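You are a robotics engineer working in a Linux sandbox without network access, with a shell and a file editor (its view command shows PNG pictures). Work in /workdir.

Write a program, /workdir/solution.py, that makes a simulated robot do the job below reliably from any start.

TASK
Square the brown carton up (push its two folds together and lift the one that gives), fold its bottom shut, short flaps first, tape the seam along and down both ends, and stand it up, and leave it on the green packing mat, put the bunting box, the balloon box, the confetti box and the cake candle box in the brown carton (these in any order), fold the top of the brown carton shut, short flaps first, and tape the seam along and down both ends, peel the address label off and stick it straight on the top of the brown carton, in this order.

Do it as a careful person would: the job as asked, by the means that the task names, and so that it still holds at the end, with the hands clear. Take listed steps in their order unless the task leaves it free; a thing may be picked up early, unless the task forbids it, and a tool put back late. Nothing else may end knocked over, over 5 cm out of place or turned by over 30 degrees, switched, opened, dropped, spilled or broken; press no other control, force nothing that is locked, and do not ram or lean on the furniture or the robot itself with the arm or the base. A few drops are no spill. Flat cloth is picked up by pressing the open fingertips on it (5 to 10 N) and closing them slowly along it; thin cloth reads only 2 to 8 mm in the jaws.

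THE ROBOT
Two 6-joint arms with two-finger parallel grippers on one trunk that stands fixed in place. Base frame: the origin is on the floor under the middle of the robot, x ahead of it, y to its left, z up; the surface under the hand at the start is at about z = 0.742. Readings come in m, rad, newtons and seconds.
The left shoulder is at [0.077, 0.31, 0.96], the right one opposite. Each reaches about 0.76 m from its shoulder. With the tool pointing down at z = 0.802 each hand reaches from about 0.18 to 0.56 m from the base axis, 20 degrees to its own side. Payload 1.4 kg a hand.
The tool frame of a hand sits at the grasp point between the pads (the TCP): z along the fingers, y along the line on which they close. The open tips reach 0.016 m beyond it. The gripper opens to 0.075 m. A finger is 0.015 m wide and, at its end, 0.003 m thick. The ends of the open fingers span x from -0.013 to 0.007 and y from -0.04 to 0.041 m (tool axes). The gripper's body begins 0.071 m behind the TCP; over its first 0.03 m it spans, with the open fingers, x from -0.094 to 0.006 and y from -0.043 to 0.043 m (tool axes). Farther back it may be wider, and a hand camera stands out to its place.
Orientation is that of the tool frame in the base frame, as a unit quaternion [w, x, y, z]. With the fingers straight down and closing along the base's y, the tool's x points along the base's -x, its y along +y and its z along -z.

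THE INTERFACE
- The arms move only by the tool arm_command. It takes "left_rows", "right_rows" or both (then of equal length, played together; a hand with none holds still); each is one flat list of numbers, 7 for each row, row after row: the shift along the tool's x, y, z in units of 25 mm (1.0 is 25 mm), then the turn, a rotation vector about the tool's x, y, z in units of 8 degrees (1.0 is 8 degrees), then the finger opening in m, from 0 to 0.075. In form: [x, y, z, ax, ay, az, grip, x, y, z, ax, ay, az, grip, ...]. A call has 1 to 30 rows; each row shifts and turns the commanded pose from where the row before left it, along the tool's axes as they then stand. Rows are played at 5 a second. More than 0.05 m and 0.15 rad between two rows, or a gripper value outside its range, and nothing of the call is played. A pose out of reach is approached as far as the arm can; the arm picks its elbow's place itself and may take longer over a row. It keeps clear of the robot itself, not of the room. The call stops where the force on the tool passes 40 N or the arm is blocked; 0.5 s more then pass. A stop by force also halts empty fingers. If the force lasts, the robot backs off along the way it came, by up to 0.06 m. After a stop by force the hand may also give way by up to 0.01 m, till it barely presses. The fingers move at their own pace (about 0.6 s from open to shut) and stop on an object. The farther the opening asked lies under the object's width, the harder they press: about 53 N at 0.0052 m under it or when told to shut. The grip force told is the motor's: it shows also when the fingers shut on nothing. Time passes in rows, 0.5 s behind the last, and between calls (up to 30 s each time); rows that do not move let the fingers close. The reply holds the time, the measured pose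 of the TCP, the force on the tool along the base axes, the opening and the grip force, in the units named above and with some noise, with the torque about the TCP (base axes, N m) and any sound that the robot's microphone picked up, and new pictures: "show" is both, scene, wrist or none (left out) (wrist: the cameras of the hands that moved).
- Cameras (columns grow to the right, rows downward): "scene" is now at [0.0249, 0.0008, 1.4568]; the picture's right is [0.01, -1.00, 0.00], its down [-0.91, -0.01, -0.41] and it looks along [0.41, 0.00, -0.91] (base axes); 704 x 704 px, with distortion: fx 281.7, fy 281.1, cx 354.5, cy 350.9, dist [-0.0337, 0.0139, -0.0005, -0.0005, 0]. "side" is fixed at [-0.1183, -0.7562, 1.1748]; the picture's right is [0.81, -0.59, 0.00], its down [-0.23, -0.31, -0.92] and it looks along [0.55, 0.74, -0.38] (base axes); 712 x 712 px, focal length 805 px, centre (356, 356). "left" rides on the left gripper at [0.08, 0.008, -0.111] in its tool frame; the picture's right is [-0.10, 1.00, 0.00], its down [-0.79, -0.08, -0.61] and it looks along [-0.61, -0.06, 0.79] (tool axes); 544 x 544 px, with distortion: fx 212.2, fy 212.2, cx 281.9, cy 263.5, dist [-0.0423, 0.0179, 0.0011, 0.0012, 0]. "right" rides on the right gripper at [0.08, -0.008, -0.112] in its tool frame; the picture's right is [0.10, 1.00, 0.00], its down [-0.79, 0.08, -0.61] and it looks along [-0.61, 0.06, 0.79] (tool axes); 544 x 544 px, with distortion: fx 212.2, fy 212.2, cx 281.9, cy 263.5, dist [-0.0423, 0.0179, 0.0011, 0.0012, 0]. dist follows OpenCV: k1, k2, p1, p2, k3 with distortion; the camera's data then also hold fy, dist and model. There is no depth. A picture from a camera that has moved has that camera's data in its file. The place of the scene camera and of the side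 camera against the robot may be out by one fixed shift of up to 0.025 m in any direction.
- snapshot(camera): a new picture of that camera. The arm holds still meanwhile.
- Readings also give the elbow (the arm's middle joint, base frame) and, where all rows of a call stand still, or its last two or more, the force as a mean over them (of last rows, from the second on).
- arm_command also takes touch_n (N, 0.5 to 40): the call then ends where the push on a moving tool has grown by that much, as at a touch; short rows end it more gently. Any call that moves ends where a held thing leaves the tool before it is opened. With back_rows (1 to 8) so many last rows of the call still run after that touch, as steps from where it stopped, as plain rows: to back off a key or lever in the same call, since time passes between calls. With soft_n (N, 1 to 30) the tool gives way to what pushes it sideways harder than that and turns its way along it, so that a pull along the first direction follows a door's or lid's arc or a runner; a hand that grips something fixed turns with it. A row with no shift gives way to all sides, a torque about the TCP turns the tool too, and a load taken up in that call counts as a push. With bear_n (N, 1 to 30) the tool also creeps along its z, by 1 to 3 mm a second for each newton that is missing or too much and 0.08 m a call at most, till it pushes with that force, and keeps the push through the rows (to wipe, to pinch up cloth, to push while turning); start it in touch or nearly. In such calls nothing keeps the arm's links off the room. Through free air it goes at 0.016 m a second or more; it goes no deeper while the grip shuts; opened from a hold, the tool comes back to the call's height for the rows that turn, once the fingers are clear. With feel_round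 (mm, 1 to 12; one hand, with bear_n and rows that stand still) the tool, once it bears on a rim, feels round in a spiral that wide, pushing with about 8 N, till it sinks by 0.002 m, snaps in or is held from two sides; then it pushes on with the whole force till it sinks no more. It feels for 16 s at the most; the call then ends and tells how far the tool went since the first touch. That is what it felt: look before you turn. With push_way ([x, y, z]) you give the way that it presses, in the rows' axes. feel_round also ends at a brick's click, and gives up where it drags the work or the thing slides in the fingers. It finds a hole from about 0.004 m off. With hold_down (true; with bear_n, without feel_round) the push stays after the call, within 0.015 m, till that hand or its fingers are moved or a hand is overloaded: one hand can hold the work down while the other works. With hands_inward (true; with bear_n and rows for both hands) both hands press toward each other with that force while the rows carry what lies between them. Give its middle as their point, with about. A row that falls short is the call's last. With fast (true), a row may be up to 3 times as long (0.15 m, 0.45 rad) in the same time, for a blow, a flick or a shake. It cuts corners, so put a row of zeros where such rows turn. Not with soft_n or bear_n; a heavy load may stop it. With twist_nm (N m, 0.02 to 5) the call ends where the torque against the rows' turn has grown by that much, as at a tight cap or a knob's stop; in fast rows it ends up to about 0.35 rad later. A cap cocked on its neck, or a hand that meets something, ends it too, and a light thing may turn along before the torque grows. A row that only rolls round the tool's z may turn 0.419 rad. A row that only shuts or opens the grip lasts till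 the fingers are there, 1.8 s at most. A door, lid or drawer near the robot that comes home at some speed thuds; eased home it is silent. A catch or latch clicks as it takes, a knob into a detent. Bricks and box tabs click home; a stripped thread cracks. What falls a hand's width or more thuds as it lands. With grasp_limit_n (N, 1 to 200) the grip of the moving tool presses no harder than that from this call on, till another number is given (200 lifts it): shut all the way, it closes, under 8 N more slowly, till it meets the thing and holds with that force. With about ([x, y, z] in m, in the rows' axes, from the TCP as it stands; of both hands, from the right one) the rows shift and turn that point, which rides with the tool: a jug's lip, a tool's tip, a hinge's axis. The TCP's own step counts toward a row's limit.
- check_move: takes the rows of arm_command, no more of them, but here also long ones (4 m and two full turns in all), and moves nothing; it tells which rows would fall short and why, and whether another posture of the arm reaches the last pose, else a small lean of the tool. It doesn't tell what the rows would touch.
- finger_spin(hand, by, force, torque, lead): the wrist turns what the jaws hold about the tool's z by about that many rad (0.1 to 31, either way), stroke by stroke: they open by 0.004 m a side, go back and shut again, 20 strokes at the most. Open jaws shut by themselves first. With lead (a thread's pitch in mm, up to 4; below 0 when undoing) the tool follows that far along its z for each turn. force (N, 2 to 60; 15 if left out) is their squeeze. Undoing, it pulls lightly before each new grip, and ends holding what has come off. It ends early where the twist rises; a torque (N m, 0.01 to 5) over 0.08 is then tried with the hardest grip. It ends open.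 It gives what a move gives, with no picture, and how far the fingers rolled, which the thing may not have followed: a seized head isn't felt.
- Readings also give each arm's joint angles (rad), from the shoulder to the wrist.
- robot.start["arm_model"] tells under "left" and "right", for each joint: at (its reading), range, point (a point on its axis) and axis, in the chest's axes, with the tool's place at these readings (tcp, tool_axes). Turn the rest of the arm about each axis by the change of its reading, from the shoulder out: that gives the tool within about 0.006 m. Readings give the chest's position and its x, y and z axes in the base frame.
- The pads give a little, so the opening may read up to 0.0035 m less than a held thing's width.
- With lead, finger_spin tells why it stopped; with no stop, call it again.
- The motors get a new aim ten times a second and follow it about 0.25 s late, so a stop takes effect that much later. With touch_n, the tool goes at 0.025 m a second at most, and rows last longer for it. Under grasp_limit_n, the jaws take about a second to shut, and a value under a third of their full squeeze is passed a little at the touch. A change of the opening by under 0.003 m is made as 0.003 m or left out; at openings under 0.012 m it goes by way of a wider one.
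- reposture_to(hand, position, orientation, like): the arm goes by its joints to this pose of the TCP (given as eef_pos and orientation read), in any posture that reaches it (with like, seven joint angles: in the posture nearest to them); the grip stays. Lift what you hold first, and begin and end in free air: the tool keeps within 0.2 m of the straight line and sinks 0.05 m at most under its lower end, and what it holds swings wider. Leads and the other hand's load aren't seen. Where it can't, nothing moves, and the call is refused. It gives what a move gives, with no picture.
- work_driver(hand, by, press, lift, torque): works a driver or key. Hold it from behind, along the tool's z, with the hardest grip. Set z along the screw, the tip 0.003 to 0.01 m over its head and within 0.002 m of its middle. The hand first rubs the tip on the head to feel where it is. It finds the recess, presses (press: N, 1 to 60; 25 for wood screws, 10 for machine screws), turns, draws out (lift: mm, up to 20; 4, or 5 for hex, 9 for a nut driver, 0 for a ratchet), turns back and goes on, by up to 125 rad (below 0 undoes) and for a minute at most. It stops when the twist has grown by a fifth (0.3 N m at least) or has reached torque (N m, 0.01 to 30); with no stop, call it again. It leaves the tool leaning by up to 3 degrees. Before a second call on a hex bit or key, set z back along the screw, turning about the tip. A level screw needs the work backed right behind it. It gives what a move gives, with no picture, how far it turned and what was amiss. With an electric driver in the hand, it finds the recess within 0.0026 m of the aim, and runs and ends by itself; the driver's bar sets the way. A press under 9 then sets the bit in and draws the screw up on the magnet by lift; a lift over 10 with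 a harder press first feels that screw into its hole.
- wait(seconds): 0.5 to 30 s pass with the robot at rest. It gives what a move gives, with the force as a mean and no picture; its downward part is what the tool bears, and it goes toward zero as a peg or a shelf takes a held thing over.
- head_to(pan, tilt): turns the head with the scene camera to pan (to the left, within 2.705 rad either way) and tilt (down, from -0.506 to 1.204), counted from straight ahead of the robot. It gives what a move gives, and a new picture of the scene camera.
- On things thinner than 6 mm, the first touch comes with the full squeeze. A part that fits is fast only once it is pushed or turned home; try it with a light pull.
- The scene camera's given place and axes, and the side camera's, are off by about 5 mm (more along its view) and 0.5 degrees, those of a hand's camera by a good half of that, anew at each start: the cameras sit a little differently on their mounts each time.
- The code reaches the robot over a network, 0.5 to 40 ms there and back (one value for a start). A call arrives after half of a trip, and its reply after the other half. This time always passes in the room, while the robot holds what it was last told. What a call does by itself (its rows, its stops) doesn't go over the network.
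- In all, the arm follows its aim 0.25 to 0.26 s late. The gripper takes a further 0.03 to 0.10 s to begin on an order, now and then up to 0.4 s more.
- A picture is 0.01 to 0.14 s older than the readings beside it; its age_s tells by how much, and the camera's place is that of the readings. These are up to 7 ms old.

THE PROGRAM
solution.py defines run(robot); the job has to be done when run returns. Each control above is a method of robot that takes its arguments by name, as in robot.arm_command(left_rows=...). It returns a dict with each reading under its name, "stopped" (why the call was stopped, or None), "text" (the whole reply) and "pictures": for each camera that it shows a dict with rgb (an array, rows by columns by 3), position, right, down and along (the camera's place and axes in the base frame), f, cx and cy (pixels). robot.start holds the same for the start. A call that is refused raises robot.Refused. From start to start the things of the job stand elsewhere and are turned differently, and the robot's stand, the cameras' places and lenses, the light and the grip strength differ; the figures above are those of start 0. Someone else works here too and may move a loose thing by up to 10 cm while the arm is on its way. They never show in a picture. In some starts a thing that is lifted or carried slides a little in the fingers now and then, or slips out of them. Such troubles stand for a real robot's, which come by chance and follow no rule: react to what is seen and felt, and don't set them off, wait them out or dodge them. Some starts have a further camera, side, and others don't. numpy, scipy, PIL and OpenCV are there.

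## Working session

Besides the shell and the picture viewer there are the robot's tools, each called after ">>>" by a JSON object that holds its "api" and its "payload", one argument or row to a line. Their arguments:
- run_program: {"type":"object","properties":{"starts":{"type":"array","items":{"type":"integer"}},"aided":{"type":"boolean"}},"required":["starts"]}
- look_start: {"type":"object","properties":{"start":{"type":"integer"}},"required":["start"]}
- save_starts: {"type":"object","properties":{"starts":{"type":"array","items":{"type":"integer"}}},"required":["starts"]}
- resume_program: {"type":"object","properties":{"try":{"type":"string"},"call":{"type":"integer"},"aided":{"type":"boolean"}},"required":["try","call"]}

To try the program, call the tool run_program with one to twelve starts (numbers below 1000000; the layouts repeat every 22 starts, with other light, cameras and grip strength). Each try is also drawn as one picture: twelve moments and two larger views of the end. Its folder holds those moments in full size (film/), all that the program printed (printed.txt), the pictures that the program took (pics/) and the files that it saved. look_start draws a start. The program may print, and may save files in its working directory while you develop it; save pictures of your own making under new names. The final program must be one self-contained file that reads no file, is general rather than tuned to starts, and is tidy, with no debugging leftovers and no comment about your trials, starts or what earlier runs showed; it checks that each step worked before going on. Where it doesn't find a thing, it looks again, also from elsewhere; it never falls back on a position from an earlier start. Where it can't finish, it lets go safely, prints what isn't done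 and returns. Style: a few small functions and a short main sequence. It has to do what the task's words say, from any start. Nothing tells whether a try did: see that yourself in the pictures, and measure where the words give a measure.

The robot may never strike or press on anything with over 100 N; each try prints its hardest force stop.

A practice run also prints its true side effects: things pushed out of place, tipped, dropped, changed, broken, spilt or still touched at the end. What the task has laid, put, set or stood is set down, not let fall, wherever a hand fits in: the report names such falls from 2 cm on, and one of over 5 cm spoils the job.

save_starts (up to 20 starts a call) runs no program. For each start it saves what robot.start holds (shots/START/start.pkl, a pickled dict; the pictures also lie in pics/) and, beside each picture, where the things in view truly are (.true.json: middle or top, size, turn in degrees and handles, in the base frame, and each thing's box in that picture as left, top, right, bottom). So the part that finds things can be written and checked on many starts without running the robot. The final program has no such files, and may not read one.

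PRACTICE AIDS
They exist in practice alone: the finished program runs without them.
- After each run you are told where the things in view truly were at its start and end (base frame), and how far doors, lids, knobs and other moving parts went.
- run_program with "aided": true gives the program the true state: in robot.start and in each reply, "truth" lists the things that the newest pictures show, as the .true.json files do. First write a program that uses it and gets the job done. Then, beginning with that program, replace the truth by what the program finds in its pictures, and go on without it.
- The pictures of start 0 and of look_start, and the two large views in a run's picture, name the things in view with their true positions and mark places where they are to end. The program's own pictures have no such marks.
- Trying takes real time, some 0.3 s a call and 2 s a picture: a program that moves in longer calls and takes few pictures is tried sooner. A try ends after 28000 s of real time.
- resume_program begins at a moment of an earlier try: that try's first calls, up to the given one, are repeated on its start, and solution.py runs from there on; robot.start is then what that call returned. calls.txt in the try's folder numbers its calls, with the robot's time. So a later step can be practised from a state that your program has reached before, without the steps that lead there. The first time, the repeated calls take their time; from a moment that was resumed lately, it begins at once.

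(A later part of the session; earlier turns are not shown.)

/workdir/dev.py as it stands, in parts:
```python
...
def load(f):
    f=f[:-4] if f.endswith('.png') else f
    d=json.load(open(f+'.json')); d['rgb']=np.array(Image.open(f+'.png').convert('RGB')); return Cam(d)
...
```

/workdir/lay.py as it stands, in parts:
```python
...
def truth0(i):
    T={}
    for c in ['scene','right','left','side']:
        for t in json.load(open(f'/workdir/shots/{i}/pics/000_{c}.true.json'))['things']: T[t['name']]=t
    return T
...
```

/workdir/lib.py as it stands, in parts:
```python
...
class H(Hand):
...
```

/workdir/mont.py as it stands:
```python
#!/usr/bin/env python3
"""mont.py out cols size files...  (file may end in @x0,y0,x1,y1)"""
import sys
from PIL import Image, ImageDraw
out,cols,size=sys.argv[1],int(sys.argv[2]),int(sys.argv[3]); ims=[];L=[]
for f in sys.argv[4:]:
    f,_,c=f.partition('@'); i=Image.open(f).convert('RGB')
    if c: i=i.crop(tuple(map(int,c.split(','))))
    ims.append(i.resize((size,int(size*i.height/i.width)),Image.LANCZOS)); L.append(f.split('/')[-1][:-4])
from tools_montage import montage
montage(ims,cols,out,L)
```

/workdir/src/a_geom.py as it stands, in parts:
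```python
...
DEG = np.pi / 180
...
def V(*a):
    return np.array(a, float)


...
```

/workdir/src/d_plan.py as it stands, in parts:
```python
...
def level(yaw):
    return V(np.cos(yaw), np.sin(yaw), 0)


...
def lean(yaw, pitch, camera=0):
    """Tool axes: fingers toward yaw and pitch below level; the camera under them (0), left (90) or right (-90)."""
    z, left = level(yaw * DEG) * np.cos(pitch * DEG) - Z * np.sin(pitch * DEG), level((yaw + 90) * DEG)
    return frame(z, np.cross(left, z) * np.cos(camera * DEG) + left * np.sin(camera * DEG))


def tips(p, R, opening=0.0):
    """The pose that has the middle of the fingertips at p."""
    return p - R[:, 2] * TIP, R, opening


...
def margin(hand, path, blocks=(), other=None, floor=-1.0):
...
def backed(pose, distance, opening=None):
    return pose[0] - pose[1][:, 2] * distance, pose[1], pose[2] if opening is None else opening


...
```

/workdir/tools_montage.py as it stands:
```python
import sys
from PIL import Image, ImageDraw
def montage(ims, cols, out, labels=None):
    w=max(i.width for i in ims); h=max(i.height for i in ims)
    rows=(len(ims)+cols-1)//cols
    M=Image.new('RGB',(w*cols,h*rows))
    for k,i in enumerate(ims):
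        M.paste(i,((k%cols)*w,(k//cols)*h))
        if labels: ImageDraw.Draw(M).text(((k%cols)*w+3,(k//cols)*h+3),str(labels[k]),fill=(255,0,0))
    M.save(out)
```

```bash
cd /workdir && cat src/e_carton.py src/g_handle.py src/h_square.py src/i_flaps.py
```

```text
# ---------------------------------------------------------------- the carton

LONG, WIDE, TALL, BOARD, FLAP = 0.21, 0.15, 0.101, 0.0035, 0.076
WALLS = ("front", "right", "back", "left")
BOTTOM, TOP = -1, 1


class Carton:
    """The carton: the middle of its front wall's inside, its axes (along, bottom to top, front to back) and its folds."""

    def __init__(self, p, R, skew=2 * DEG, flaps=None):
        self.p, self.R, self.skew = np.asarray(p, float), R, skew
        self.flaps = flaps or {(wall, end): 0.0 for wall in WALLS for end in (BOTTOM, TOP)}

    def but(self, **changes):
        other = copy.copy(self)
        other.flaps = dict(self.flaps)
        vars(other).update(changes)
        return other

    def spot(self, u, v, w):
        return self.p + self.R @ V(u, v, w)

    @property
    def middle(self):
        return self.spot(WIDE / 2 * np.cos(self.skew), 0, WIDE / 2 * np.sin(self.skew))

    @property
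    def top(self):
        return self.middle + (TALL + BOARD) / 2 * Z

    def placed(self, middle, R):
        return self.but(p=middle - R @ self.R.T @ (self.middle - self.p), R=R)

    def wall(self, name):
        """The wall as a block: its x runs round the carton, its z points inward."""
        side, k = WIDE * V(np.cos(self.skew), 0, np.sin(self.skew)), WALLS.index(name)
        corners = [-X * LONG / 2, X * LONG / 2, X * LONG / 2 + side, -X * LONG / 2 + side]
        a, b = corners[k], corners[(k + 1) % 4]
        along = unit(b - a)
        inward = np.cross(along, Y)
        return Block(self.spot(*((a + b) / 2 - inward * BOARD / 2)), self.R @ np.column_stack([along, Y, inward]),
                     V(np.linalg.norm(b - a) / 2, TALL / 2 - BOARD * (k % 2), BOARD / 2))

    def facing(self, way):
        return min(WALLS, key=lambda name: self.wall(name).R[:, 2] @ way)

    @property
    def seam(self):
        """The way along the carton that leads to the robot's left."""
        return self.R[:, 0] * np.sign(self.R[1, 0])

    @property
    def near(self):
        return self.facing(np.cross(Z, self.seam))

    @property
    def far(self):
        return self.facing(np.cross(self.seam, Z))

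    def folded(self, name, angle):
        return self.but(flaps={**self.flaps, (name, self.upper): angle})

    @property
    def upper(self):
        return TOP if self.R[2, 1] > 0 else BOTTOM

    def on_flap(self, name, end, angle=None):
        """The middle of the flap's crease, the way to its free edge, and the way that it folds."""
        wall, angle = self.wall(name), self.flaps[name, end] if angle is None else angle
        out, inward = wall.R[:, 1] * end, wall.R[:, 2]
        return (wall.p + out * wall.half[1], out * np.cos(angle) + inward * np.sin(angle),
                inward * np.cos(angle) - out * np.sin(angle))

    def flap(self, name, end):
        crease, out, inward = self.on_flap(name, end)
        return Block(crease + out * FLAP / 2, np.column_stack([np.cross(out, inward), out, inward]),
                     V(self.wall(name).half[0] - 0.003, FLAP / 2, BOARD / 2))

    def blocks(self):
        return [self.wall(name) for name in WALLS] + [self.flap(*key) for key in self.flaps]


# ---------------------------------------------------------------- handling the carton by a flap

def turning(carton, goal, angle, height):
    """The steps by which the carton is lifted, turned by angle about its length and set down like goal."""
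    rest = rotvec(goal.R @ (rot(carton.seam * angle) @ carton.R).T)
    return [carton, *[carton.placed(V(*(carton.middle + (goal.middle - carton.middle) * t)[:2], height),
                                    rot(rest * t) @ rot(carton.seam * angle * t) @ carton.R)
                      for t in np.linspace(0, 1, int(abs(angle) / 0.39) + 4)], goal]


def take_flap(rig, steps, name, end, hands, grips, dip=0.0):
    """Pinch a long flap so that the hand can go through the steps; grips offers where along it, how far out and how slanting.

    With dip, the hand comes turned ahead by that much about the crease."""
    first, flaps = steps[0], [step.flap(name, end) for step in steps]
    crease, out, inward = first.on_flap(name, end)

    def ways(hand):
        for (along, radius, swing), side in product(grips(hand), (1, -1)):
            z = -out * np.cos(swing * DEG) - hand.s * first.seam * np.sin(swing * DEG)
            p, R = crease + out * radius + first.seam * along, frame(z, np.cross(inward, z) * side)
            poses = [(flap.p + flap.R @ flaps[0].R.T @ (p - flaps[0].p), flap.R @ flaps[0].R.T @ R, 0.0) for flap in flaps]
            poses[0], opening = (p, rot(first.seam * dip) @ R, 0.0), 0.03 + 0.04 * dip
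            yield [backed(poses[0], 0.05, opening), backed(poses[0], 0, opening), *poses, backed(poses[-1], 0.045, 0.03)]

    hand, path = choose_hand(rig, ways, list(rig.things.values()), hands)
    park(rig, rig.other(hand), first)
    rig.travel(hand, path[0], first.blocks())
    rig.move({hand: path[1:2]}, speed=0.1)
    rig.grip(hand, 0.0, grasp_limit_n=35)
    say('   pinch', hand.opening)  # DEV
    return hand, path[2:]


def lead(rig, hand, path):
    """Go through the path with the pinched flap, and let go."""
    rig.move({hand: path[:-1]}, speed=0.08, turn=0.4, rest=1)
    rig.grip(hand, 0.03)
    rig.move({hand: path[-1:]}, speed=0.1)


def take_near_flap(rig, steps, hands):
    carton = steps[0]
    return take_flap(rig, steps, carton.near, carton.upper, hands,
                     lambda hand: [(hand.s * 0.05, 0.058, swing) for swing in (45, 35, 55)])


def slide(rig, carton, goal):
    """Draw the standing carton to goal by its near flap."""
    lead(rig, *take_near_flap(rig, turning(carton, goal, 0, carton.middle[2] + 0.003), rig.hands))


# ---------------------------------------------------------------- squaring the carton up

LYING = np.column_stack([-Y, X, Z])


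def raise_flap(rig, carton):
    """Slip a fingertip between the two layers and bend the upper flap up, to bare the lower one."""
    u, v, _ = carton.R.T
    yaw, things = bearing(v) / DEG, list(rig.things.values())
    hand = rig.right if yaw > -15 else rig.left
    holder = rig.other(hand)

    def lift(R):
        arc = [pushing(low_tip(carton.spot(0.085, -0.0365 - FLAP * np.cos(a), 0.0027 + FLAP * np.sin(a)), R, OPEN),
                       5 * (np.cos(a) * Z + np.sin(a) * v) * (a > 0)) for a in np.linspace(0, 60, 7) * DEG]
        return [low_tip(carton.spot(0.085, -0.139, 0.0027), R, OPEN)] + arc

    path = choose(hand, [lift(lean(yaw - hand.s * turn, pitch, 90 * hand.s)) for pitch in (38, 32)
                         for turn in (10, 0, 20, -10, 30, -20, 40, 50, 60)], things, enough=0.02)
    holds = [[tips(carton.spot(0.09 - holder.s * 0.055, -0.02, 0.01), R)]
             for R in leanings(holder, carton.middle, turns=(20, 40, 60, 0, 80), pitches=(60, 50, 45))]
    hold = choose(holder, [way * len(path) for way in holds], things, bodies(hand, path), enough=0.015)[0]
    rig.travel(holder, raised(hold, 0.03), carton.blocks())
    rig.travel(hand, raised(path[0], 0.03), carton.blocks())
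    rig.move({holder: [hold, pushing(hold, -16 * Z)], hand: [raised(path[0], 0.008)]}, speed=0.08)
    rig.settle({hand: path[0]}, within=0.0007)
    rig.move({hand: [path[1]]}, speed=0.03)
    rig.move({hand: path[2:]}, speed=0.07, rest=1)
    rig.move({hand: [(path[-1][0] - 0.04 * v + 0.02 * Z, *path[-1][1:3])], holder: [hold, raised(hold, 0.06)]}, speed=0.1)


def shift(rig, carton, goal):
    """Draw the lying carton over the mat, by its raised flap, to lie like goal."""
    along = np.clip((carton.middle - carton.wall("back").p) @ carton.seam, -0.05, 0.05)
    lead(rig, *take_flap(rig, turning(carton, goal, 0, carton.middle[2] + 0.012), "back", BOTTOM, rig.hands,
                         lambda hand: [(along, 0.056, swing) for swing in (0, 20, -20, 40, -40, 60, -60)]))


def upend(rig, carton, goal):
    """Stand the lying carton up like goal, by the upper one of the flaps that point toward the robot."""
    name, steps = carton.facing(Z), turning(carton, goal, 90 * DEG, rig.mat[2] + 0.17)
    dip = max(0.0, carton.flaps[name, goal.upper] + 28 * DEG)
    lead(rig, *take_flap(rig, steps[:1] + steps[1 + int(dip / 0.2):], name, goal.upper, rig.hands,
                         lambda hand: [(hand.s * (LONG / 2 - 0.02), 0.045, swing) for swing in (80, 65, 95, 50) if dip < 0.15]
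                         + [(hand.s * along, 0.058, swing) for along in (0.03, 0) for swing in (45, 55, 35)], dip))


def fold_walls(rig, carton, angle):
    """Hold the lower layer down, push the free fold toward the other and lift it along its arc up to angle."""
    left, right = rig.hands
    (u, v, _), things = carton.R.T, list(rig.things.values())
    flat = carton.skew < 20 * DEG
    pins = [tips(carton.spot(0.074 if flat else -0.035, -0.098, 0.001), lean(bearing(v) / DEG - turn, 38, 90))
            for turn in ((15, 10, 20) if flat else (5, 15, 25))]
    before, pin = choose(left, [[backed(pin, 0.055), pin] for pin in pins], things, enough=0.015)

    def on_wall(a, R, off=0.0):
        along, out = u * np.cos(a) + Z * np.sin(a), u * np.sin(a) - Z * np.cos(a)
        return tips(carton.spot(LONG / 2, 0, 0) + along * 0.135 + out * (0.006 + off), R)

    def arc(R):
        angles = np.linspace(max(carton.skew, 8 * DEG), angle, 12)
        start = [tips(carton.spot(0.275, 0, -0.0005), R), pushing(tips(carton.spot(0.249, 0, -0.0005), R), -4 * u)]
        if not flat:
            start = [raised(on_wall(carton.skew, R, 0.01), -0.0)] * 2
            start[0] = (start[0][0] + 0.04 * u, R, 0.0)
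        return start + [pushing(on_wall(a, R), 3.5 * (Z * np.cos(a) - u * np.sin(a))) for a in angles]

    path = choose(right, [arc(rot(Z * turn * DEG) @ frame(-Z * np.sin(pitch * DEG) - u * np.cos(pitch * DEG), -v))
                          for pitch in ((50, 45) if flat else (35, 40)) for turn in (0, -20, -40)], things, bodies(left, [pin]))
    rig.travel(right, raised(path[0], 0.02), carton.blocks())
    rig.travel(left, before, carton.blocks())
    rig.move({left: [raised(pin, 0.005), pin, pushing(pin, -15 * Z + 3 * v)]}, speed=0.08)
    rig.settle({right: path[0]})
    rig.move({right: path[1:]}, speed=0.07, rest=1)
    tell(rig, 'folded')  # DEV
    back = np.linspace(angle, max(angle - 72 * DEG, 15 * DEG), 7)
    rig.move({right: [on_wall(a, path[0][1]) for a in back] + [(on_wall(back[-1], path[0][1])[0] + 0.05 * u, path[0][1])]}, speed=0.1)
    rig.move({left: [pin, raised(pin, 0.005), before]}, speed=0.1)


def lay_over(rig, carton, goal):
    """Lay the carton, which stands on its open flaps, on its far wall like goal.

    Held between two fingertips near its upper near edge, it hangs aslant, and comes down on that wall."""
    edge, things = goal.flap(goal.facing(-Z), TOP), list(rig.things.values())
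    edge = edge.p + edge.R[:, 1] * FLAP / 2
    steps = [carton, *[goal.placed(edge + rot(-a * goal.seam) @ (goal.middle - edge) + lift * Z, rot(-a * goal.seam) @ goal.R)
                       for a, lift in zip(V(40, 40, 30, 20, 10, 0) * DEG, (0.015, 0, 0, 0, 0, 0))]]
    spot = (0.048 * np.cross(Z, carton.seam) + 0.027 * Z) @ carton.R

    def squeeze(hand, turn, pitch):
        way = []
        for step in steps:
            inward = -hand.s * step.seam
            p = step.middle + step.R @ spot - inward * (LONG / 2 + BOARD + 0.002)
            z = lean(bearing(inward) / DEG + hand.s * turn, pitch)[:, 2]
            way.append(pushing(tips(p, frame(z, hand.s * unit(np.cross(z, inward)) - 0.5 * inward)), 11 * inward + 0.5 * Z))
        return [(way[0][0] - 0.03 * unit(way[0][3]), *way[0][1:3]), *way, (way[-1][0] - 0.03 * unit(way[-1][3]), *way[-1][1:3])]

    paths = {hand: choose(hand, [squeeze(hand, *way) for way in product((22, 28, 16), (25, 32))], things) for hand in rig.hands}
    for hand in rig.hands:
        rig.travel(hand, paths[hand][0], carton.blocks())
    rig.settle({hand: path[0] for hand, path in paths.items()}, within=0.002)
    rig.move({hand: [path[1][:3], path[1]] for hand, path in paths.items()}, speed=0.05, rest=1)
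    tell(rig, 'squeezed')  # DEV
    rig.move({hand: path[2:3] for hand, path in paths.items()}, speed=0.05, rest=3)
    tell(rig, 'hanging')  # DEV
    rig.move({hand: path[3:-1] for hand, path in paths.items()}, speed=0.06, rest=1)
    tell(rig, 'down')  # DEV
    rig.move({hand: [path[-2][:3], path[-1]] for hand, path in paths.items()}, speed=0.05)


# ---------------------------------------------------------------- folding the flaps

def standing(heading, end):
    """The axes of a carton that stands with this end up and its seam along heading."""
    u = -level(heading)
    return np.column_stack([u, end * Z, np.cross(u, end * Z)])


def on_flap(carton, name, angle, R, aside, radius=0.055, off=0.0):
    """The pose in which the shut fingertips hold this upper flap at angle, from outside."""
    crease, out, inward = carton.on_flap(name, carton.upper, angle)
    torque = np.clip(0.5 * (angle - carton.flaps[name, carton.upper]), 0, 0.27) * (off == 0)
    return pushing(tips(crease + aside + out * radius - inward * (BOARD / 2 + 0.003 + off), R), inward * torque / radius)


def stroke(rig, carton, hand, last, insets, hold, lever):
    """Push this hand's short flap in up to the angle last, at one of these distances from the near wall.

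    The other hand, in the pose hold, answers the level part of the push lever times over."""
    s, square, holder = carton.seam, carton.but(skew=90 * DEG), rig.other(hand)
    name, yaw = carton.facing(hand.s * s), bearing(-hand.s * s) / DEG
    blocks = [*rig.things.values(), *[square.flap(wall, carton.upper) for wall in ("front", "back")]]
    first = carton.flaps[name, carton.upper]

    def arc(turn, steepest, inset):
        def at(now, a, off=0.0):
            across = now.wall(name).R[:, 0] * np.sign(now.wall(name).R[0, 0])
            R = lean(yaw + hand.s * turn, np.interp(a / DEG, (70, 120), (35, steepest)))
            return on_flap(now, name, a, R, across * (inset - WIDE / 2), np.interp(a / DEG, (60, 100), (0.06, 0.052)), off)
        return [at(carton, first, 0.025), at(carton, first, 0.001), *[at(square, a) for a in np.linspace(first + 0.15, last, 9)]]

    path = choose(hand, [arc(*way) for way in product((0, 15, 30), (58, 50), insets)], blocks, [holder.body(holder.pose)], enough=0.006)
    rig.travel(hand, path[0][:3], carton.blocks())
    rig.settle({hand: path[0][:3]}, within=0.002)
    answers = [pushing(hold, hold[3] - lever * pose[3] * (1, 1, 0) * (pose[3] @ s * hand.s < 0)) for pose in path[1:]]
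    rig.move({hand: path[1:], holder: answers}, speed=0.06, turn=0.5, rest=1)
    rig.move({hand: [pose[:3] for pose in path[-2:-7:-1]] + [backed(raised(path[-6], 0.015), 0.04)], holder: [hold]}, speed=0.12)
    return carton.folded(name, min(last - 29 * DEG, 72 * DEG))


def fold_right(rig, carton):
    """Fold the right short flap while the left hand holds the near flap.

    A first stroke creases it close to the held corner, where the push can't shear the walls."""
    left, hold = take_near_flap(rig, [carton], [rig.left])
    carton = stroke(rig, carton, rig.right, 55 * DEG, [0.023], pushing(hold[0], -2 * Z), 1)
    stroke(rig, carton, rig.right, 120 * DEG, (0.075, 0.09), pushing(hold[0], -2 * Z), 1)
    lead(rig, left, hold)


def fold_left(rig, carton):
    """Fold the left short flap, while the right hand straddles its wall and holds its flap down in the carton, which locks it square."""
    s, right = carton.seam, rig.right
    crease = carton.on_flap(carton.facing(-s), carton.upper)[0] + 0.03 * np.cross(Z, s)

    def straddle(R):
        return [tips(crease + 0.016 * s + 0.045 * Z, R, 0.05), tips(crease + 0.016 * s - 0.008 * Z, R, 0.05),
                pushing(tips(crease + 0.023 * s - 0.026 * Z, R, 0.05), -5 * Z)]

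    path = choose(right, [straddle(lean(bearing(s) / DEG - 90, pitch)) for pitch in (85, 75, 95)],
                  [carton.flap(wall, carton.upper) for wall in ("front", "back")], enough=0.006)
    rig.travel(right, path[0], carton.blocks())
    rig.settle({right: path[0]}, within=0.002)
    rig.move({right: path[1:]}, speed=0.06)
    tell(rig, 'braced')  # DEV
    stroke(rig, carton, rig.left, 120 * DEG, (0.06, 0.075), path[-1], 1.4)
    rig.move({right: path[1::-1]}, speed=0.1)


def tuck(rig, carton):
    """Hold both short flaps down with the open right hand, and crease the near flap over them."""
    s, right = carton.seam, rig.right
    steps = [carton.folded(carton.near, a) for a in np.r_[np.linspace(carton.flaps[carton.near, carton.upper], 72 * DEG, 7), 42 * DEG]]
    left, fold = take_flap(rig, steps, carton.near, carton.upper, [rig.left],
                           lambda hand: [(LONG / 2 - 0.02, 0.056, swing) for swing in (85, 75, 95)])
    spot = carton.middle + (TALL / 2 - BOARD / 2) * Z + 0.03 * np.cross(s, Z)

    def press(R):
        return [tips(spot + 0.05 * Z, R, OPEN), pushing(tips(spot - 0.006 * Z, R, OPEN), -6 * Z)]

    path = choose(right, [press(lean(bearing(s) / DEG - 90, pitch)) for pitch in (80, 72, 65)],
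                  [step.flap(wall, carton.upper) for step in steps for wall in ("front", "back")], bodies(left, fold[-3:-2]), enough=0.006)
    rig.travel(right, path[0], carton.blocks())
    rig.settle({right: path[0]})
    rig.move({right: path[1:]}, speed=0.05, rest=1)
    tell(rig, 'pressed')  # DEV
    rig.move({left: fold[:-2]}, speed=0.08, turn=0.4, rest=10)
    tell(rig, 'tucked')  # DEV
    rig.move({right: path[:1]}, speed=0.1)
    lead(rig, left, fold[-2:])
    return steps[-1]


def fold_long(rig, carton):
    """Shut the near flap and then the far one, and leave the left hand's fingers on the two of them."""
    left, right = rig.hands
    s, things = carton.seam, list(rig.things.values())
    yaw = bearing(s) / DEG

    def arc(name, R, along):
        start = carton.flaps[name, carton.upper]
        return [on_flap(carton, name, start, R, along * s, 0.06, off=0.025)] + [
            on_flap(carton, name, a, R, along * s, 0.06) for a in np.linspace(start, 90 * DEG, int(4 - start / 0.3) + 5)]

    hook = choose(left, [arc(carton.far, lean(yaw - 180 + turn, pitch), LONG / 2 - 0.025)
                         for turn in (0, 10, 20) for pitch in (30, 22)], things)
    push = choose(right, [arc(carton.near, lean(yaw - 90 + turn, pitch), along)
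                          for along in (0.0, -0.02) for turn in (25, 40, 10) for pitch in (50, 60)], things, bodies(left, hook), enough=0.012)
    rig.travel(right, push[0][:3], carton.blocks())
    rig.move({right: push[1:] + [pushing(push[-1], -16 * Z)]}, speed=0.06, rest=1)
    carton = carton.folded(carton.near, 90 * DEG)
    rig.travel(left, hook[0][:3], carton.blocks())
    rig.move({left: hook[1:]}, speed=0.06, rest=1)
    tell(rig, 'long in')  # DEV
    hold = tips(carton.middle + (TALL / 2 + 0.005) * Z + (LONG / 2 - 0.025) * s, hook[0][1], 0.034)
    rig.move({left: [raised(hold, 0.003), pushing(hold, -12 * Z)]}, speed=0.02, rest=2)
    rig.move({right: [backed(push[-1], 0.06)]}, speed=0.1)
    return carton.folded(carton.far, 90 * DEG)
```

```bash
cd /workdir && cat src/j_gun.py src/k_boxes.py src/z_dev.py; cat e33.py; cat build.sh last.sh dry.py
```

```text
# ---------------------------------------------------------------- the tape gun

ROLLER, ROLLER_RADIUS, HANDLE, GUN_WEIGHT = V(0.1415, -0.0505, 0), 0.012, V(-0.045, -0.0175, -0.004), 3.9
GUN_CENTRE = V(0.02, -0.005, 0)
GUN = np.array([(f, -0.0175, 0, 0.019) for f in (-0.138, -0.11, -0.08, -0.05, -0.02)]
               + [(0.04 + 0.03 * np.cos(a), 0.008 + 0.03 * np.sin(a), 0, 0.029) for a in np.arange(8) * np.pi / 4]
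               + [(f, l, z, 0.014) for f, l in ((0.1415, -0.0505), (0.115, -0.03)) for z in (-0.014, 0.014)])


def lying_gun(handle, yaw):
    R = rot(yaw * Z)
    return Block(handle - R @ HANDLE, R, V(0.1535, 0.0625, 0.029))


def take_gun(rig, blocks, facing, then=()):
    """Grip the lying gun's handle from above, the fingers' slope toward its nose (0) or its end (180)."""
    hand, gun = rig.right, rig.things.pop("gun")

    def ways():
        for pitch in (90, 80, 70, 60, 50) if facing == 0 else (90,):
            R = lean(facing, pitch)
            poses = [(g.p + g.R @ (HANDLE - 0.025 * X * (facing == 0)), g.R @ R, 0.05) for g in (gun, *then)]
            yield [raised(poses[0], 0.06), *poses]

    path = choose(hand, ways(), [*rig.things.values(), *blocks])
    rig.travel(hand, path[0], [gun, *blocks])
    rig.settle({hand: raised(path[1], 0.045)}, within=0.002)
    rig.move({hand: path[1:2]}, speed=0.08, rest=1)
    rig.grip(hand, 0.0, grasp_limit_n=200)
    say('   gun grip', hand.opening)  # DEV
    p, R = path[1][:2]
    hand.hold(np.column_stack([(gun.p + GUN[:, :3] @ gun.R.T - p) @ R, GUN[:, 3]]), GUN_WEIGHT, (gun.p + gun.R @ GUN_CENTRE - p) @ R)
    return [(*pose[:2], 0.0) for pose in path[1:]], ((p - gun.p) @ gun.R, gun.R.T @ R)


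def lay_gun(rig, pose, gun):
    hand = rig.right
    hand.hold()
    rig.move({hand: [pose]}, speed=0.04, rest=1)
    rig.grip(hand, 0.05)
    rig.move({hand: [raised((*pose[:2], 0.05), 0.06)]}, speed=0.1)
    rig.things["gun"] = gun


def turn_gun(rig, blocks, handle, yaw):
    """Lay the gun with its handle at this place and its nose toward yaw."""
    gun = rig.things["gun"]
    start, first = gun.p + gun.R @ HANDLE, bearing(gun.R[:, 0])
    steps = [lying_gun(start + (handle - start) * t, first + (yaw - first) * t) for t in np.linspace(0, 1, 7)]
    path, _ = take_gun(rig, blocks, 0, steps[1:])
    rig.move({rig.right: [raised(pose, 0.012) for pose in path]}, speed=0.08, turn=0.5)
    lay_gun(rig, path[-1], steps[-1])


def gun_pose(grip, roller, s, rise, force=0 * Z):
    """The hand's pose that has the roller at a point and pressing with a force, and the handle leading along s and raised by rise degrees."""
    nose, left = -s * np.cos(rise * DEG) - Z * np.sin(rise * DEG), Z * np.cos(rise * DEG) - s * np.sin(rise * DEG)
    G = np.column_stack([nose, left, np.cross(nose, left)])
    p = roller + G @ (grip[0] - ROLLER)
    return p, G @ grip[1], 0.0, np.r_[force, np.cross(roller - p, force)]


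def tape(rig, carton, depth=0.068):
    """Roll one strip up the right wall, along the seam and down the left wall; the left hand starts on the two long flaps."""
    left, right = rig.hands
    s, top, blocks, things = carton.seam, carton.top, carton.blocks(), list(rig.things.values())
    end, r, force = LONG / 2 + BOARD, ROLLER_RADIUS, 4.5
    gun, facing = rig.things["gun"], left.pose[1]

    def hold(along, force, height=0.004):
        return pushing(tips(top + along * s + height * Z, facing, 0.034), -force * Z)

    def roll(along, height, rise, onward=0.0, down=0.0):
        return gun_pose(grip, top + along * s + height * Z, s, rise, force * (onward * s - down * Z))

    def last_wall(rise):
        return [roll(end - 0.012, r, rise, 0, 1), roll(end + 0.002, r, rise, 0, 0.7), roll(end + 0.011, 0.008, rise, 0, 0.35),
                roll(end + r + 0.002, -0.003, rise), roll(end + r, -0.01, rise, -1), roll(end + r, -depth - 0.005, rise, -1),
                roll(end + r + 0.02, -depth, rise)]

    rig.move({left: [hold(0.08, 9), hold(0, 9), hold(0, 20)]}, speed=0.06)
    lying, grip = take_gun(rig, blocks, 180)
    rig.move({right: [raised(lying[0], 0.1)]}, speed=0.1)
    ready = roll(-end - 0.04, -depth, 90)
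    rig.travel(right, ready[:3], blocks)
    rig.settle({right: ready}, within=0.002)
    rig.move({right: [roll(-end - r, -depth, 95), roll(-end - r, -depth, 95, 1)]}, speed=0.04, rest=2)
    rig.move({right: [roll(-end - r, 0, 90, 1), roll(-end - 0.008, 0.009, 88, 0.7, 0.35), roll(0.008 - end, r, 84, 0.25, 0.7),
                      roll(0.03 - end, r, 75, 0, 1)]}, speed=0.04)
    rig.move({right: [roll(-0.04, r, 70, 0, 1), roll(0, r, 70, 0, 1.4)], left: [hold(0.05, 9), hold(0.095, 9)]}, speed=0.04)
    rig.move({left: [hold(0.1, 0, 0.01), hold(0.2, 0)]}, speed=0.1)
    rig.travel(left, overhead(left), blocks)
    finish = choose(right, [last_wall(rise) for rise in (22, 27, 32)], things, enough=0.02)
    rig.move({right: finish[:1]}, speed=0.04)
    spots = [top + along * s + 0.055 * np.cross(Z, s) + 0.003 * Z for along in (0, -0.03)]
    above, press = choose(left, [[raised(tips(spot, lean(yaw, pitch)), h) for h in (0.04, 0)]
                                 for spot, pitch, yaw in product(spots, (45, 55), (-30, -15, -45))], (), [np.vstack(bodies(right, finish))])
    rig.travel(left, above, blocks)
    rig.move({left: [press, pushing(press, -18 * Z)]}, speed=0.06, rest=1)
    rig.move({right: finish[1:]}, speed=0.04)
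    rig.move({left: [press, above]}, speed=0.1)
    rig.travel(left, overhead(left), blocks)
    rig.move({right: [roll(end + 0.045, -depth - 0.005, 52), roll(end + 0.05, 0.07, 55), roll(0, 0.07, 65)]}, speed=0.1)
    rig.travel(right, raised(lying[0], 0.06), blocks)
    rig.move({right: [raised(lying[0], 0.004)]}, speed=0.06)
    lay_gun(rig, lying[0], gun)


# ---------------------------------------------------------------- the boxes

BOXES = {"cake candle box": V(0.085, 0.045, 0.022), "bunting box": V(0.1, 0.052, 0.03),
         "balloon box": V(0.08, 0.05, 0.036), "confetti box": V(0.07, 0.05, 0.035)}


def box_grip(box, pitch, along, opening):
    """The pose that has the box between the pads, along so far from its middle, the fingers pointing down toward its x."""
    return box.p + box.R @ V(along, 0, max(box.half[2] - 0.008, 0.019 - box.half[2])), box.R @ lean(0, pitch), opening


def turned_about(box):
    return Block(box.p, box.R @ rot(np.pi * Z), box.half)


def take_box(rig, hand, name, pose, blocks):
    """Grip the box in this pose and lift it; tell whether it came."""
    box = rig.things.pop(name)
    rig.travel(hand, raised(pose, 0.06), [box, *blocks])
    rig.settle({hand: raised(pose, 0.035)}, within=0.002)
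    rig.move({hand: [pose]}, speed=0.08, rest=1)
    rig.grip(hand, 0.0, grasp_limit_n=12)
    corners = box.p + (np.array(list(product((-1, 0, 1), (-1, 1), (-1, 1)))) * box.half) @ box.R.T
    hand.hold(np.column_stack([(corners - pose[0]) @ pose[1], np.zeros(len(corners))]), 0.4)
    rig.move({hand: [raised(pose, 0.06)[:2]]}, speed=0.1)
    say('   box grip', name, hand.opening, hand.force)  # DEV
    return abs(hand.opening - 2 * box.half[1]) < 0.006


def put_box(rig, hand, path, blocks):
    """Lower the held box along the path, let go, and come back up."""
    rig.travel(hand, (*path[0][:2], 0.0), blocks)
    rig.settle({hand: path[0][:2]}, within=0.002)
    rig.move({hand: [pose[:2] for pose in path[1:]]}, speed=0.08, rest=1)
    tell(rig, 'lowered')  # DEV
    hand.hold()
    rig.grip(hand, path[-1][2])
    rig.move({hand: path[-2::-1]}, speed=0.1)


def stowing(hand, carton, box, row):
    """Ways to lay a box flat in the carton's half that is farther from the hand, in the far row (1) or the near one (-1)."""
    onward, away = -hand.s * carton.seam, np.cross(carton.seam, Z)
    middle = carton.middle + onward * (LONG / 2 - 0.009 - box.half[0]) - (TALL / 2 - 1.5 * BOARD - box.half[2]) * Z
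    places = ((0.038, 15), (0.034, 12), (0.03, 8)) if row > 0 else ((0.027, 6), (0.023, 0))
    for (across, tilt), pitch, grip in product(places, (50, 45, 55, 40), (0.064, 0.056, 0.072)):
        there = Block(middle + row * across * away + box.half[1] * np.sin(tilt * DEG) * Z,
                      rot(row * tilt * DEG * -carton.seam) @ rot(bearing(onward) * Z), box.half)
        along = min(grip - (middle - carton.middle) @ onward, box.half[0] - 0.012)
        pose = box_grip(there, pitch, along, 2 * box.half[1] + 0.006)
        yield there, (pitch, along), [(pose[0] + height * Z - row * away * inward, *pose[1:])
                                      for height, inward in ((0.195, across), (0.14, across), (0.09, 0.7 * across), (0.045, 0.005), (0, 0))]


def stow(rig, carton, hand, name, row, stowed):
    """Put one box in the carton."""
    box, blocks = rig.things[name], carton.blocks()
    around = [thing for key, thing in rig.things.items() if key != name] + blocks
    offers = []
    for there, grip, path in stowing(hand, carton, box, row):
        room = margin(hand, path, blocks + stowed, floor=-0.005)
        for side in (box, turned_about(box)):
            pick = box_grip(side, *grip, OPEN)
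            offers.append((min(room + 0.005, margin(hand, [pick, raised(pick, 0.06)], around)), pick, there, path))
    room, pick, there, path = max(offers, key=lambda offer: offer[0])
    say('   stow', name, '%.3f' % room, why(hand, path, blocks + stowed), '|', why(hand, [pick, raised(pick, 0.06)], around))  # DEV
    if room < 0:
        raise Failed(f"the {name} can't be reached")
    take_box(rig, hand, name, pick, blocks)
    put_box(rig, hand, path, blocks)
    return Block(V(*there.p[:2], rig.mat[2] + 2 * BOARD + box.half[2]), rot(bearing(carton.seam) * Z), box.half - 0.004 * Y)


# ================================================================ dev harness
import pickle, os, sys, json, traceback, time
np.set_printoptions(precision=3, suppress=True, linewidth=170)
LOG = open('log.txt', 'w'); DRY = False; HOOK = None
def say(*a):
    print(*a, file=LOG); LOG.flush()
class Counted:
    def __init__(s, robot, n=0): s.r = robot; s.n = n; s.start = robot.start; s.truth = {}; s.note(robot.start)
    def note(s, r):
        s.now = {t['name']: t for t in r.get('truth', [])}
        s.truth.update(s.now)
    def __getattr__(s, name):
        f = getattr(s.r, name)
        def g(**k):
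            r = f(**k); s.n += 1; s.note(r)
            if r.get('stopped'): say('   [%d] stop:' % s.n, str(r['stopped'])[:150])
            for line in r.get('text', '').split('\n'):
                if not line.startswith(('left_', 'right_', 'clock', 'chest', 'head', 'left joints', 'right joints', 'stopped in', 'stops so', 'taken')) and line: say('   [%d] text:' % s.n, line[:200])
            return r
        return g
class Packer(pickle.Pickler):
    def persistent_id(s,o):
        return (type(o).__name__,o.__dict__) if globals().get(type(o).__name__) is type(o) and hasattr(o,'__dict__') else None
class Unpacker(pickle.Unpickler):
    def persistent_load(s,k):
        o=globals()[k[0]].__new__(globals()[k[0]]); o.__dict__.update(k[1]); return o
def checkpoint(rig, name, **state):
    robot, reply = rig.robot, rig.reply; rig.robot = rig.reply = None
    f=open(f'cp_{name}.pkl', 'wb'); Packer(f,4).dump(dict(n=robot.n, truth=robot.truth, rig={k: v for k, v in rig.__dict__.items() if k not in ('left', 'right', 'hands')}, hands=[h.__dict__ for h in rig.hands], state=state)); f.close()
    rig.robot, rig.reply = robot, reply; say('== checkpoint', name, 'call', robot.n)
def restore(robot, path):
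    d = Unpacker(open(path, 'rb')).load(); c = Counted(robot, d['n']); c.truth = {**d['truth'], **c.truth}
    rig = Rig.__new__(Rig); rig.things={}; rig.__dict__.update(d['rig']); rig.robot, rig.reply = c, robot.start
    rig.hands = [Hand.__new__(Hand) for _ in range(2)]
    for h, s in zip(rig.hands, d['hands']): h.trim=np.zeros(3); h.hold(); h.__dict__.update(s)
    rig.left, rig.right = rig.hands
    globals()['RIG'] = rig
    return rig, d['state']
def tell(rig, tag='', cams=('side',), names=None):
    T = {}
    for c in cams:
        rig.call('snapshot', camera=c); T.update(rig.robot.now)
    out = []
    for n, t in T.items():
        if 'now' in t: out.append(n[13:].replace(' flap', '').replace('bottom', 'B').replace('top', 'T') + '=%.0f' % t['now'])
        elif n in (names or ('brown carton',)): out.append('%s %s y%s t%s' % (n, t.get('centre'), t.get('yaw'), t.get('tilt')))
    out = [o.replace('brown carton','C').replace('front ','f').replace('back ','b').replace('left ','l').replace('right ','r') for o in out if not o.endswith(('=0','=-0')) and not o.startswith('back wall')]
    say('[%d]' % rig.robot.n, tag, 'L', rig.left.pose[0], rig.left.force.round(0), 'R', rig.right.pose[0], rig.right.force.round(0), ' '.join(sorted(out)))
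    return T
def run(robot):
    try: experiment(robot)
    except Exception: say(traceback.format_exc()); print('EXC')
    pickle.dump(DATA,open('data.pkl','wb'))
DATA=[]; _play=Rig.play
def play(rig,tracks,**o):
    r=_play(rig,tracks,**o)
    if not r:
        for h in rig.hands: DATA.append((h.side,h.aim,h.reading,h.force,h.torque))
    return r
Rig.play=play
def tip(p,Rm,g=0.0): return (p-Rm[:,2]*TIP,Rm,g)
def flat(T):
    c=T['brown carton']; C=V(*c['centre'][:2],0.742); a=c['yaw']*DEG; u=V(np.cos(a),np.sin(a),0); return C,u,np.cross(Z,u)
def stiff(rig,h):
    q0=joints_for(h.side,*h.aim)[0]; q1=joints_for(h.side,*h.reading)[0]; p,_,P,A=chain(h.side,q1); J=np.vstack([np.cross(A,p-P).T,A.T])
    say('     ',h.side,'dq',q1-q0,'tau',(J.T@np.r_[h.force,rig.reply[h.side+'_wrist_torque']]).round(2))
def chk(h,pose,tag=''):
    b=balls(h.side,pose[:2],pose[2] if len(pose)>2 else 0); say('   chk',tag,h.side,'room %.2f plinth %.3f table %.3f'%(h.room(pose[:2]),PLINTH.clearance(b),TABLE.clearance(b[4:])))
def fresh(robot):
    rig=Rig(Counted(robot)); globals()['RIG']=rig; return rig
def low(p,Rm,g=0.075):
    "pose that puts the lower finger's tip at p"
    up=Rm[:,1]*np.sign(Rm[2,1]); return (p-Rm[:,2]*TIP+up*(g/2+0.0015),Rm,g)
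def campose(at, target, up):
    "tool pose that puts the hand camera at `at`, with `target` in the free upper part of the picture; `up`: where tool x points"
    d=unit(target-at); R=frame(d,up)@rot(Y*12*DEG); return at-R@CAMERA,R
def merit(h,pose,blocks=()):
    b=balls(h.side,pose[:2],pose[2] if len(pose)>2 else 0)
    return min(h.room(pose[:2])*0.1,PLINTH.clearance(b),TABLE.clearance(b[4:]),*[k.clearance(b) for k in blocks])
def bestview(h,at,target,other=None,blocks=()):
    d=unit(target-at); e=unit(np.cross(d,V(0.3,0.2,1))); out=[]
    ob=balls(other.side,other.pose,other.opening) if other else None
    for a in np.arange(0,360,15)*DEG:
        for t in (-5,0,5):
            R=frame(d,rot(d*a)@e)@rot(Y*t*DEG); pose=(at-R@CAMERA,R,0.075); m=merit(h,pose,blocks)
            if other:
                b=balls(h.side,pose[:2],0.075); m=min(m,(np.linalg.norm(b[:,None,:3]-ob[None,:,:3],axis=2)-b[:,None,3]-ob[None,:,3]).min())
            out.append((m,pose))
    m,pose=max(out,key=lambda o:o[0]); say('   view merit %.3f'%m,pose[0]); return pose if m>0.005 else None
def truth_blocks(T,gun=None):
    out=[]
    for n,t in T.items():
        if n.endswith(' box') or n in ('label feeder','red tape gun'): out.append(Block(t['centre'],rot(Z*t['yaw']*DEG),V(*t['size'])/2))
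    if gun and 'red tape gun' not in T: out.append(Block(V(gun[0],gun[1],0.769),rot(Z*gun[2]*DEG),V(0.307,0.125,0.058)/2))
    return out
def angles(T): return {n[13:].replace(' flap','').replace('bottom','B').replace('top','T'):t['now'] for n,t in T.items() if 'now' in t}
def true_carton(rig,guess=None,cams=('side','scene'),tag='see'):
    if DRY: return guess
    T=tell(rig,tag,cams); old=rig.robot.truth; c=guess.but() if guess else None
    if c is None:
        C,u,v=flat(old); c=Carton(C+BOARD*Z,np.column_stack([u,v,Z]))
    for n,t in T.items():
        w=n.split()
        if 'now' not in t: continue
        if w[3]=='wall': c.skew=(180-t['now'] if w[2]=='back' else t['now'])*DEG
        else: c.flaps[w[2],1 if w[3]=='top' else -1]=t['now']*DEG
    def res(x):
        k=c.but(p=c.p+x[:3],R=rot(x[3:])@c.R); out=[]
        for n,t in T.items():
            w=n.split()
            if n=='brown carton': out+=[*(k.wall('front').p-t['centre'])]
            elif 'now' in t: out+=[*((k.wall(w[2]) if w[3]=='wall' else k.flap(w[2],1 if w[3]=='top' else -1)).p-t['centre'])]
        return np.r_[out,x*1e-4]
    f=least_squares(res,np.zeros(6)); x=f.x
    if abs(f.fun).max()>0.002: say('   true_carton misfit %.4f'%abs(f.fun).max())
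    return c.but(p=c.p+x[:3],R=rot(x[3:])@c.R)
def flatten(c):
    "the same carton with its axes snapped to the level"
    k=np.argmax(abs(c.R[2])); n=c.R[:,k]*np.sign(c.R[2,k]); ax=np.cross(n,Z)
    return c.placed(c.middle,rot(ax)@c.R)
def why(hand,path,blocks,other=None):
    out=[]
    for n,pose in enumerate(path):
        q,r=joints_for(hand.side,*pose[:2]); m=np.minimum(q-LOW,HIGH-q); out.append((0.15*r if r>=0.03 else r-1,n,'reach' if r<m.min()-1e-9 else 'J%d'%(m.argmin()+1)))
        if r<0.03: continue
        b=hand.body(pose)
        for k,blk,bb,e in [('plinth',PLINTH,b,0),('table',TABLE,b[10:],0.004)]+[('blk%d'%i,x,b,0) for i,x in enumerate(blocks)]:
            cl=[blk.clearance(x[None]) for x in bb]; out.append((min(cl)+e,n,'%s/ball%d'%(k,np.argmin(cl)+len(b)-len(bb))))
        if other is not None: out.append((apart(b,other[min(n,len(other)-1)]),n,'other'))
    seen=set(); res=[]
    for v,n,k in sorted(out):
        if k.split('/')[0] not in seen and len(res)<3 and v<0.03: seen.add(k.split('/')[0]); res.append('%s@%d %.3f'%(k,n,v))
    return ', '.join(res)

_move=Rig.move; STEP=0
def move(rig,paths,**o):
    n=max(len(p) for p in paths.values())
    if not STEP or n<8 or DRY: return _move(rig,paths,**o)
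    for k in range(0,n,STEP):
        r=_move(rig,{h:p[k:k+STEP] for h,p in paths.items() if p[k:k+STEP]},**o); tell(rig,'step%d'%k)
        if r: return r
Rig.move=move
def peek(rig,h,at,target,c):
    v=bestview(h,V(*at),V(*target),rig.other(h),[*rig.things.values(),*c.blocks()])
    if v: rig.travel(h,v,c.blocks()); rig.call('snapshot',camera=h.side)
def experiment(robot):
    global STEP
    rig,st=restore(robot,'/workdir/runs/064_start7/cp_long.pkl'); L,R=rig.hands; c=st['c']; m=rig.mat
    def see(g): return flatten(true_carton(rig,g))
    tape(rig,c,0.036); c=see(c); checkpoint(rig,'taped',c=c)
    peek(rig,R,(0.46,-0.25,0.84),(0.49,-0.14,0.8),c); park(rig,R,c)
    peek(rig,L,(0.38,0.16,0.84),(0.44,0.07,0.8),c)
    peek(rig,L,(0.52,0.1,0.9),(0.66,0.06,0.8),c)
    peek(rig,L,(0.42,0.33,0.86),(0.53,0.345,0.81),c)
    peek(rig,L,(0.46,0.22,0.83),(0.53,0.345,0.81),c)
    peek(rig,L,(0.5,0.35,0.95),(0.55,0.345,0.81),c)
#!/bin/bash
cd /workdir; cat src/[a-y]_*.py src/z_dev.py $1 > solution.py; python3 -m py_compile solution.py
#!/bin/bash
# last.sh: print the newest run's log and make a montage of its side pictures
cd /workdir; d=$(ls -d runs/*/ | tail -1); echo $d; cat $d/log.txt | cut -c1-330
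rm -f v/m1.png; cam=${1:-side}; cols=${2:-4}; size=${3:-400}; crop=${4:+@$4}
./mont.py v/m1.png $cols $size $(ls $d/pics/*_$cam.png | grep -v /000_ | tail -${5:-16} | sed "s/$/$crop/")
#!/usr/bin/env python3
"""Runs solution.py against a kinematic stand-in, to catch reach errors and typos."""
import os,sys,pickle,numpy as np
from scipy.spatial.transform import Rotation
sys.path.insert(0,"/workdir"); os.makedirs('/tmp/dry',exist_ok=True); os.chdir('/tmp/dry')
G={}; exec(compile(open('/workdir/solution.py').read(),'solution.py','exec'),G)
class Mock:
    Refused=RuntimeError
    def __init__(s):
        s.start=pickle.load(open('/workdir/shots/%s/start.pkl'%(sys.argv[1] if len(sys.argv)>1 else 7),'rb')); s.P={}; s.g={}
    def reply(s,pics=()):
        r=dict(s.start); r['stopped']=None; r['text']=''; r['truth']=[]
        for h in G['RIG'].hands:
            p,R=s.P.get(h.side,h.aim); x,y,z,w=Rotation.from_matrix(R).as_quat()
            r[h.side+'_eef_pos']=list(p); r[h.side+'_orientation']=[w,x,y,z]; r[h.side+'_opening']=s.g.get(h.side,h.grip)
        return r
    def arm_command(s,**k):
        for h in G['RIG'].hands:
            rows=np.reshape(k.get(h.side+'_rows',[]),(-1,7)); p,R=h.aim
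            for r in rows:
                assert np.linalg.norm(r[:3])*0.025<0.0501*(3 if k.get('fast') else 1) and (np.linalg.norm(r[3:6])*8*np.pi/180<0.1501*(3 if k.get('fast') else 1) or np.linalg.norm(r[3:5])<1e-6) and 0<=r[6]<=0.075,r
                p=p+R@r[:3]*0.025; R=R@G['rot'](r[3:6]*8*np.pi/180); s.g[h.side]=r[6]
            s.P[h.side]=(p,R)
        return s.reply()
    def __getattr__(s,n): return lambda **k: s.reply()
G['DRY']=True
G['run'](Mock())
t=open('log.txt').read().split('\n'); print('\n'.join(l[:220] for l in t if not l.startswith(('[','      ')) or l.startswith('[np') or '-v' in sys.argv)[-2500:])
```

```bash
cd /workdir && ls runs/065_start7/pics | tail -12 && ./mont.py v/m1.png 3 540 $(ls runs/065_start7/pics/*_left.png | tail -3) && python3 - <<'E'
import json,glob
for f in ['shots/7/pics/000_scene.true.json']:
    for t in json.load(open(f)) if isinstance(json.load(open(f)),list) else json.load(open(f)).get('things',[]):
        if 'label' in t['name'] or 'leaflet' in t['name'] or 'tape' in t['name']: print(t)
E
```

```text
489_right.json
489_right.png
492_left.json
492_left.png
494_left.json
494_left.png
496_left.json
496_left.png
498_left.json
498_left.png
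500_left.json
500_left.png
{'name': 'address label', 'centre': [0.562, 0.345, 0.816], 'size': [0.076, 0.114, 0.0], 'yaw': -98.0, 'tilt': 0, 'foot_top_z': [0.815, 0.816], 'box': [244, 275, 275, 296]}
{'name': 'label feeder', 'centre': [0.588, 0.341, 0.777], 'size': [0.12, 0.118, 0.075], 'yaw': -98.0, 'tilt': 0, 'foot_top_z': [0.74, 0.815], 'box': [239, 269, 290, 316]}
```

View /workdir/v/m1.png

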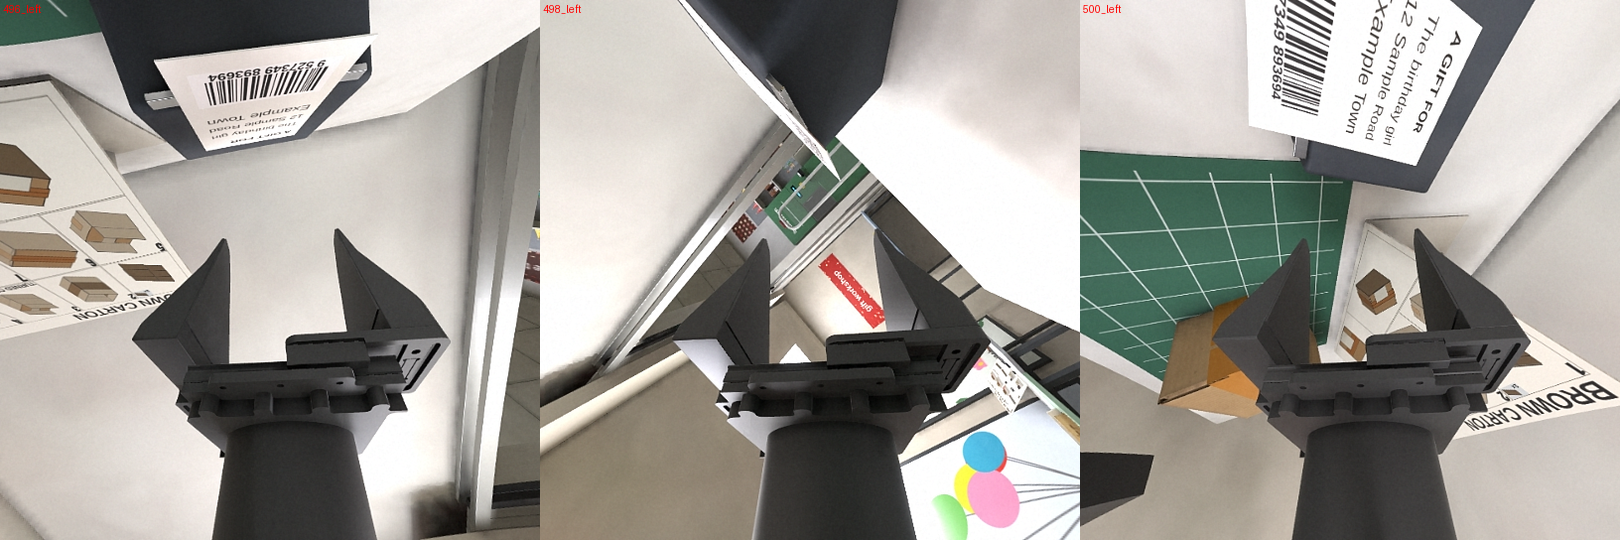

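```bash
cd /workdir && cat lib.py lay.py | head -70
```

```text
import glob
exec(''.join(open(f).read() for f in sorted(glob.glob('/workdir/src/[a-y]_*.py'))))
np.set_printoptions(precision=3, suppress=True, linewidth=170)
def say(*a): pass
class H(Hand):
    def __init__(s,side): s.side,s.s,s.grip=side,SIDE[side],0.0; s.hold(); s.error=ERROR_MEAN*0; s.trim=np.zeros(3)
import json,numpy as np,sys
from PIL import Image,ImageDraw
def truth0(i):
    T={}
    for c in ['scene','right','left','side']:
        for t in json.load(open(f'/workdir/shots/{i}/pics/000_{c}.true.json'))['things']: T[t['name']]=t
    return T
if __name__=='__main__':
    W,H=330,200; S=260; im=Image.new('RGB',(W*5,H*5),'white'); d=ImageDraw.Draw(im)
    for i in range(22):
        T=truth0(i); ox,oy=(i%5)*W+W/2,(i//5)*H+H+0.12*S
        px=lambda p:(ox-p[1]*S,oy-p[0]*S)
        def rect(c,a,sx,sy,col,off=0,fill=None):
            u=np.array([np.cos(np.radians(a)),np.sin(np.radians(a))]); v=np.array([-u[1],u[0]]); c=np.array(c[:2])+off*u
            d.polygon([px(c+u*sx/2*a+v*sy/2*b) for a,b in((1,1),(1,-1),(-1,-1),(-1,1))],outline=col,fill=fill)
        m=T['green packing mat']['top']; rect(m,0,.32,.44,'green'); d.line([px((0.16,-.45)),px((0.16,.45))],fill='black'); d.line([px((m[0]-0.2,-.6)),px((m[0]-.2,.6))],fill='grey')
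        c=T['brown carton']; rect(c['centre'],c['yaw'],.36,.253,'brown',0.075); rect(c['centre'],c['yaw'],.15,.1,'brown',-0.03)
        for n,col in(('bunting box','magenta'),('balloon box','lime'),('confetti box','gold'),('cake candle box','blue'),('label feeder','black'),('address label','grey')):
            if n in T: t=T[n]; rect(t['centre'],t['yaw'],t['size'][0],t['size'][1],col,fill=col if 'box' in n else None)
        if 'red tape gun' in T: t=T['red tape gun']; rect(t['centre'],t['yaw'],t['size'][0],t['size'][1],'red')
        d.text((ox-W/2+4,oy-H-0.12*S+4),'%d m=(%.3f,%.2f) yaw %d'%(i,m[0],m[1],c['yaw']),fill='black')
    im.save('v/lay.png')
```

```bash
cd /workdir && cat > k10.py <<'E'
from lib import *
from lay import truth0
L=H('left')
for i in range(22):
    T=truth0(i); m=T['green packing mat']['top']
    if 'address label' not in T: print(i,'no label', 'label feeder' in T); continue
    t=T['address label']; f=T['label feeder']; yaw=t['yaw']+90
    a=level(yaw*DEG); d=V(*f['centre'])-V(*t['centre'])
    tab=V(*t['centre'])-a*0.043
    out=[]
    for pitch in (0,15,30,45):
        out.append(max(margin(L,[backed(tips(tab,lean(yaw,pitch,c),0.03),0.04),tips(tab,lean(yaw,pitch,c),0.03)]) for c in (90,-90)))
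    print(i,'mat',m[:2],'label',t['centre'],'yaw',yaw,'off %.3f %.3f'%(d@a,d@np.cross(Z,a)),f['size'],np.array(out))
E
python3 k10.py
```

```text
Traceback (most recent call last):
  File "/workdir/k10.py", line 7, in <module>
    t=T['address label']; f=T['label feeder']; yaw=t['yaw']+90
                            ~^^^^^^^^^^^^^^^^
KeyError: 'label feeder'
```

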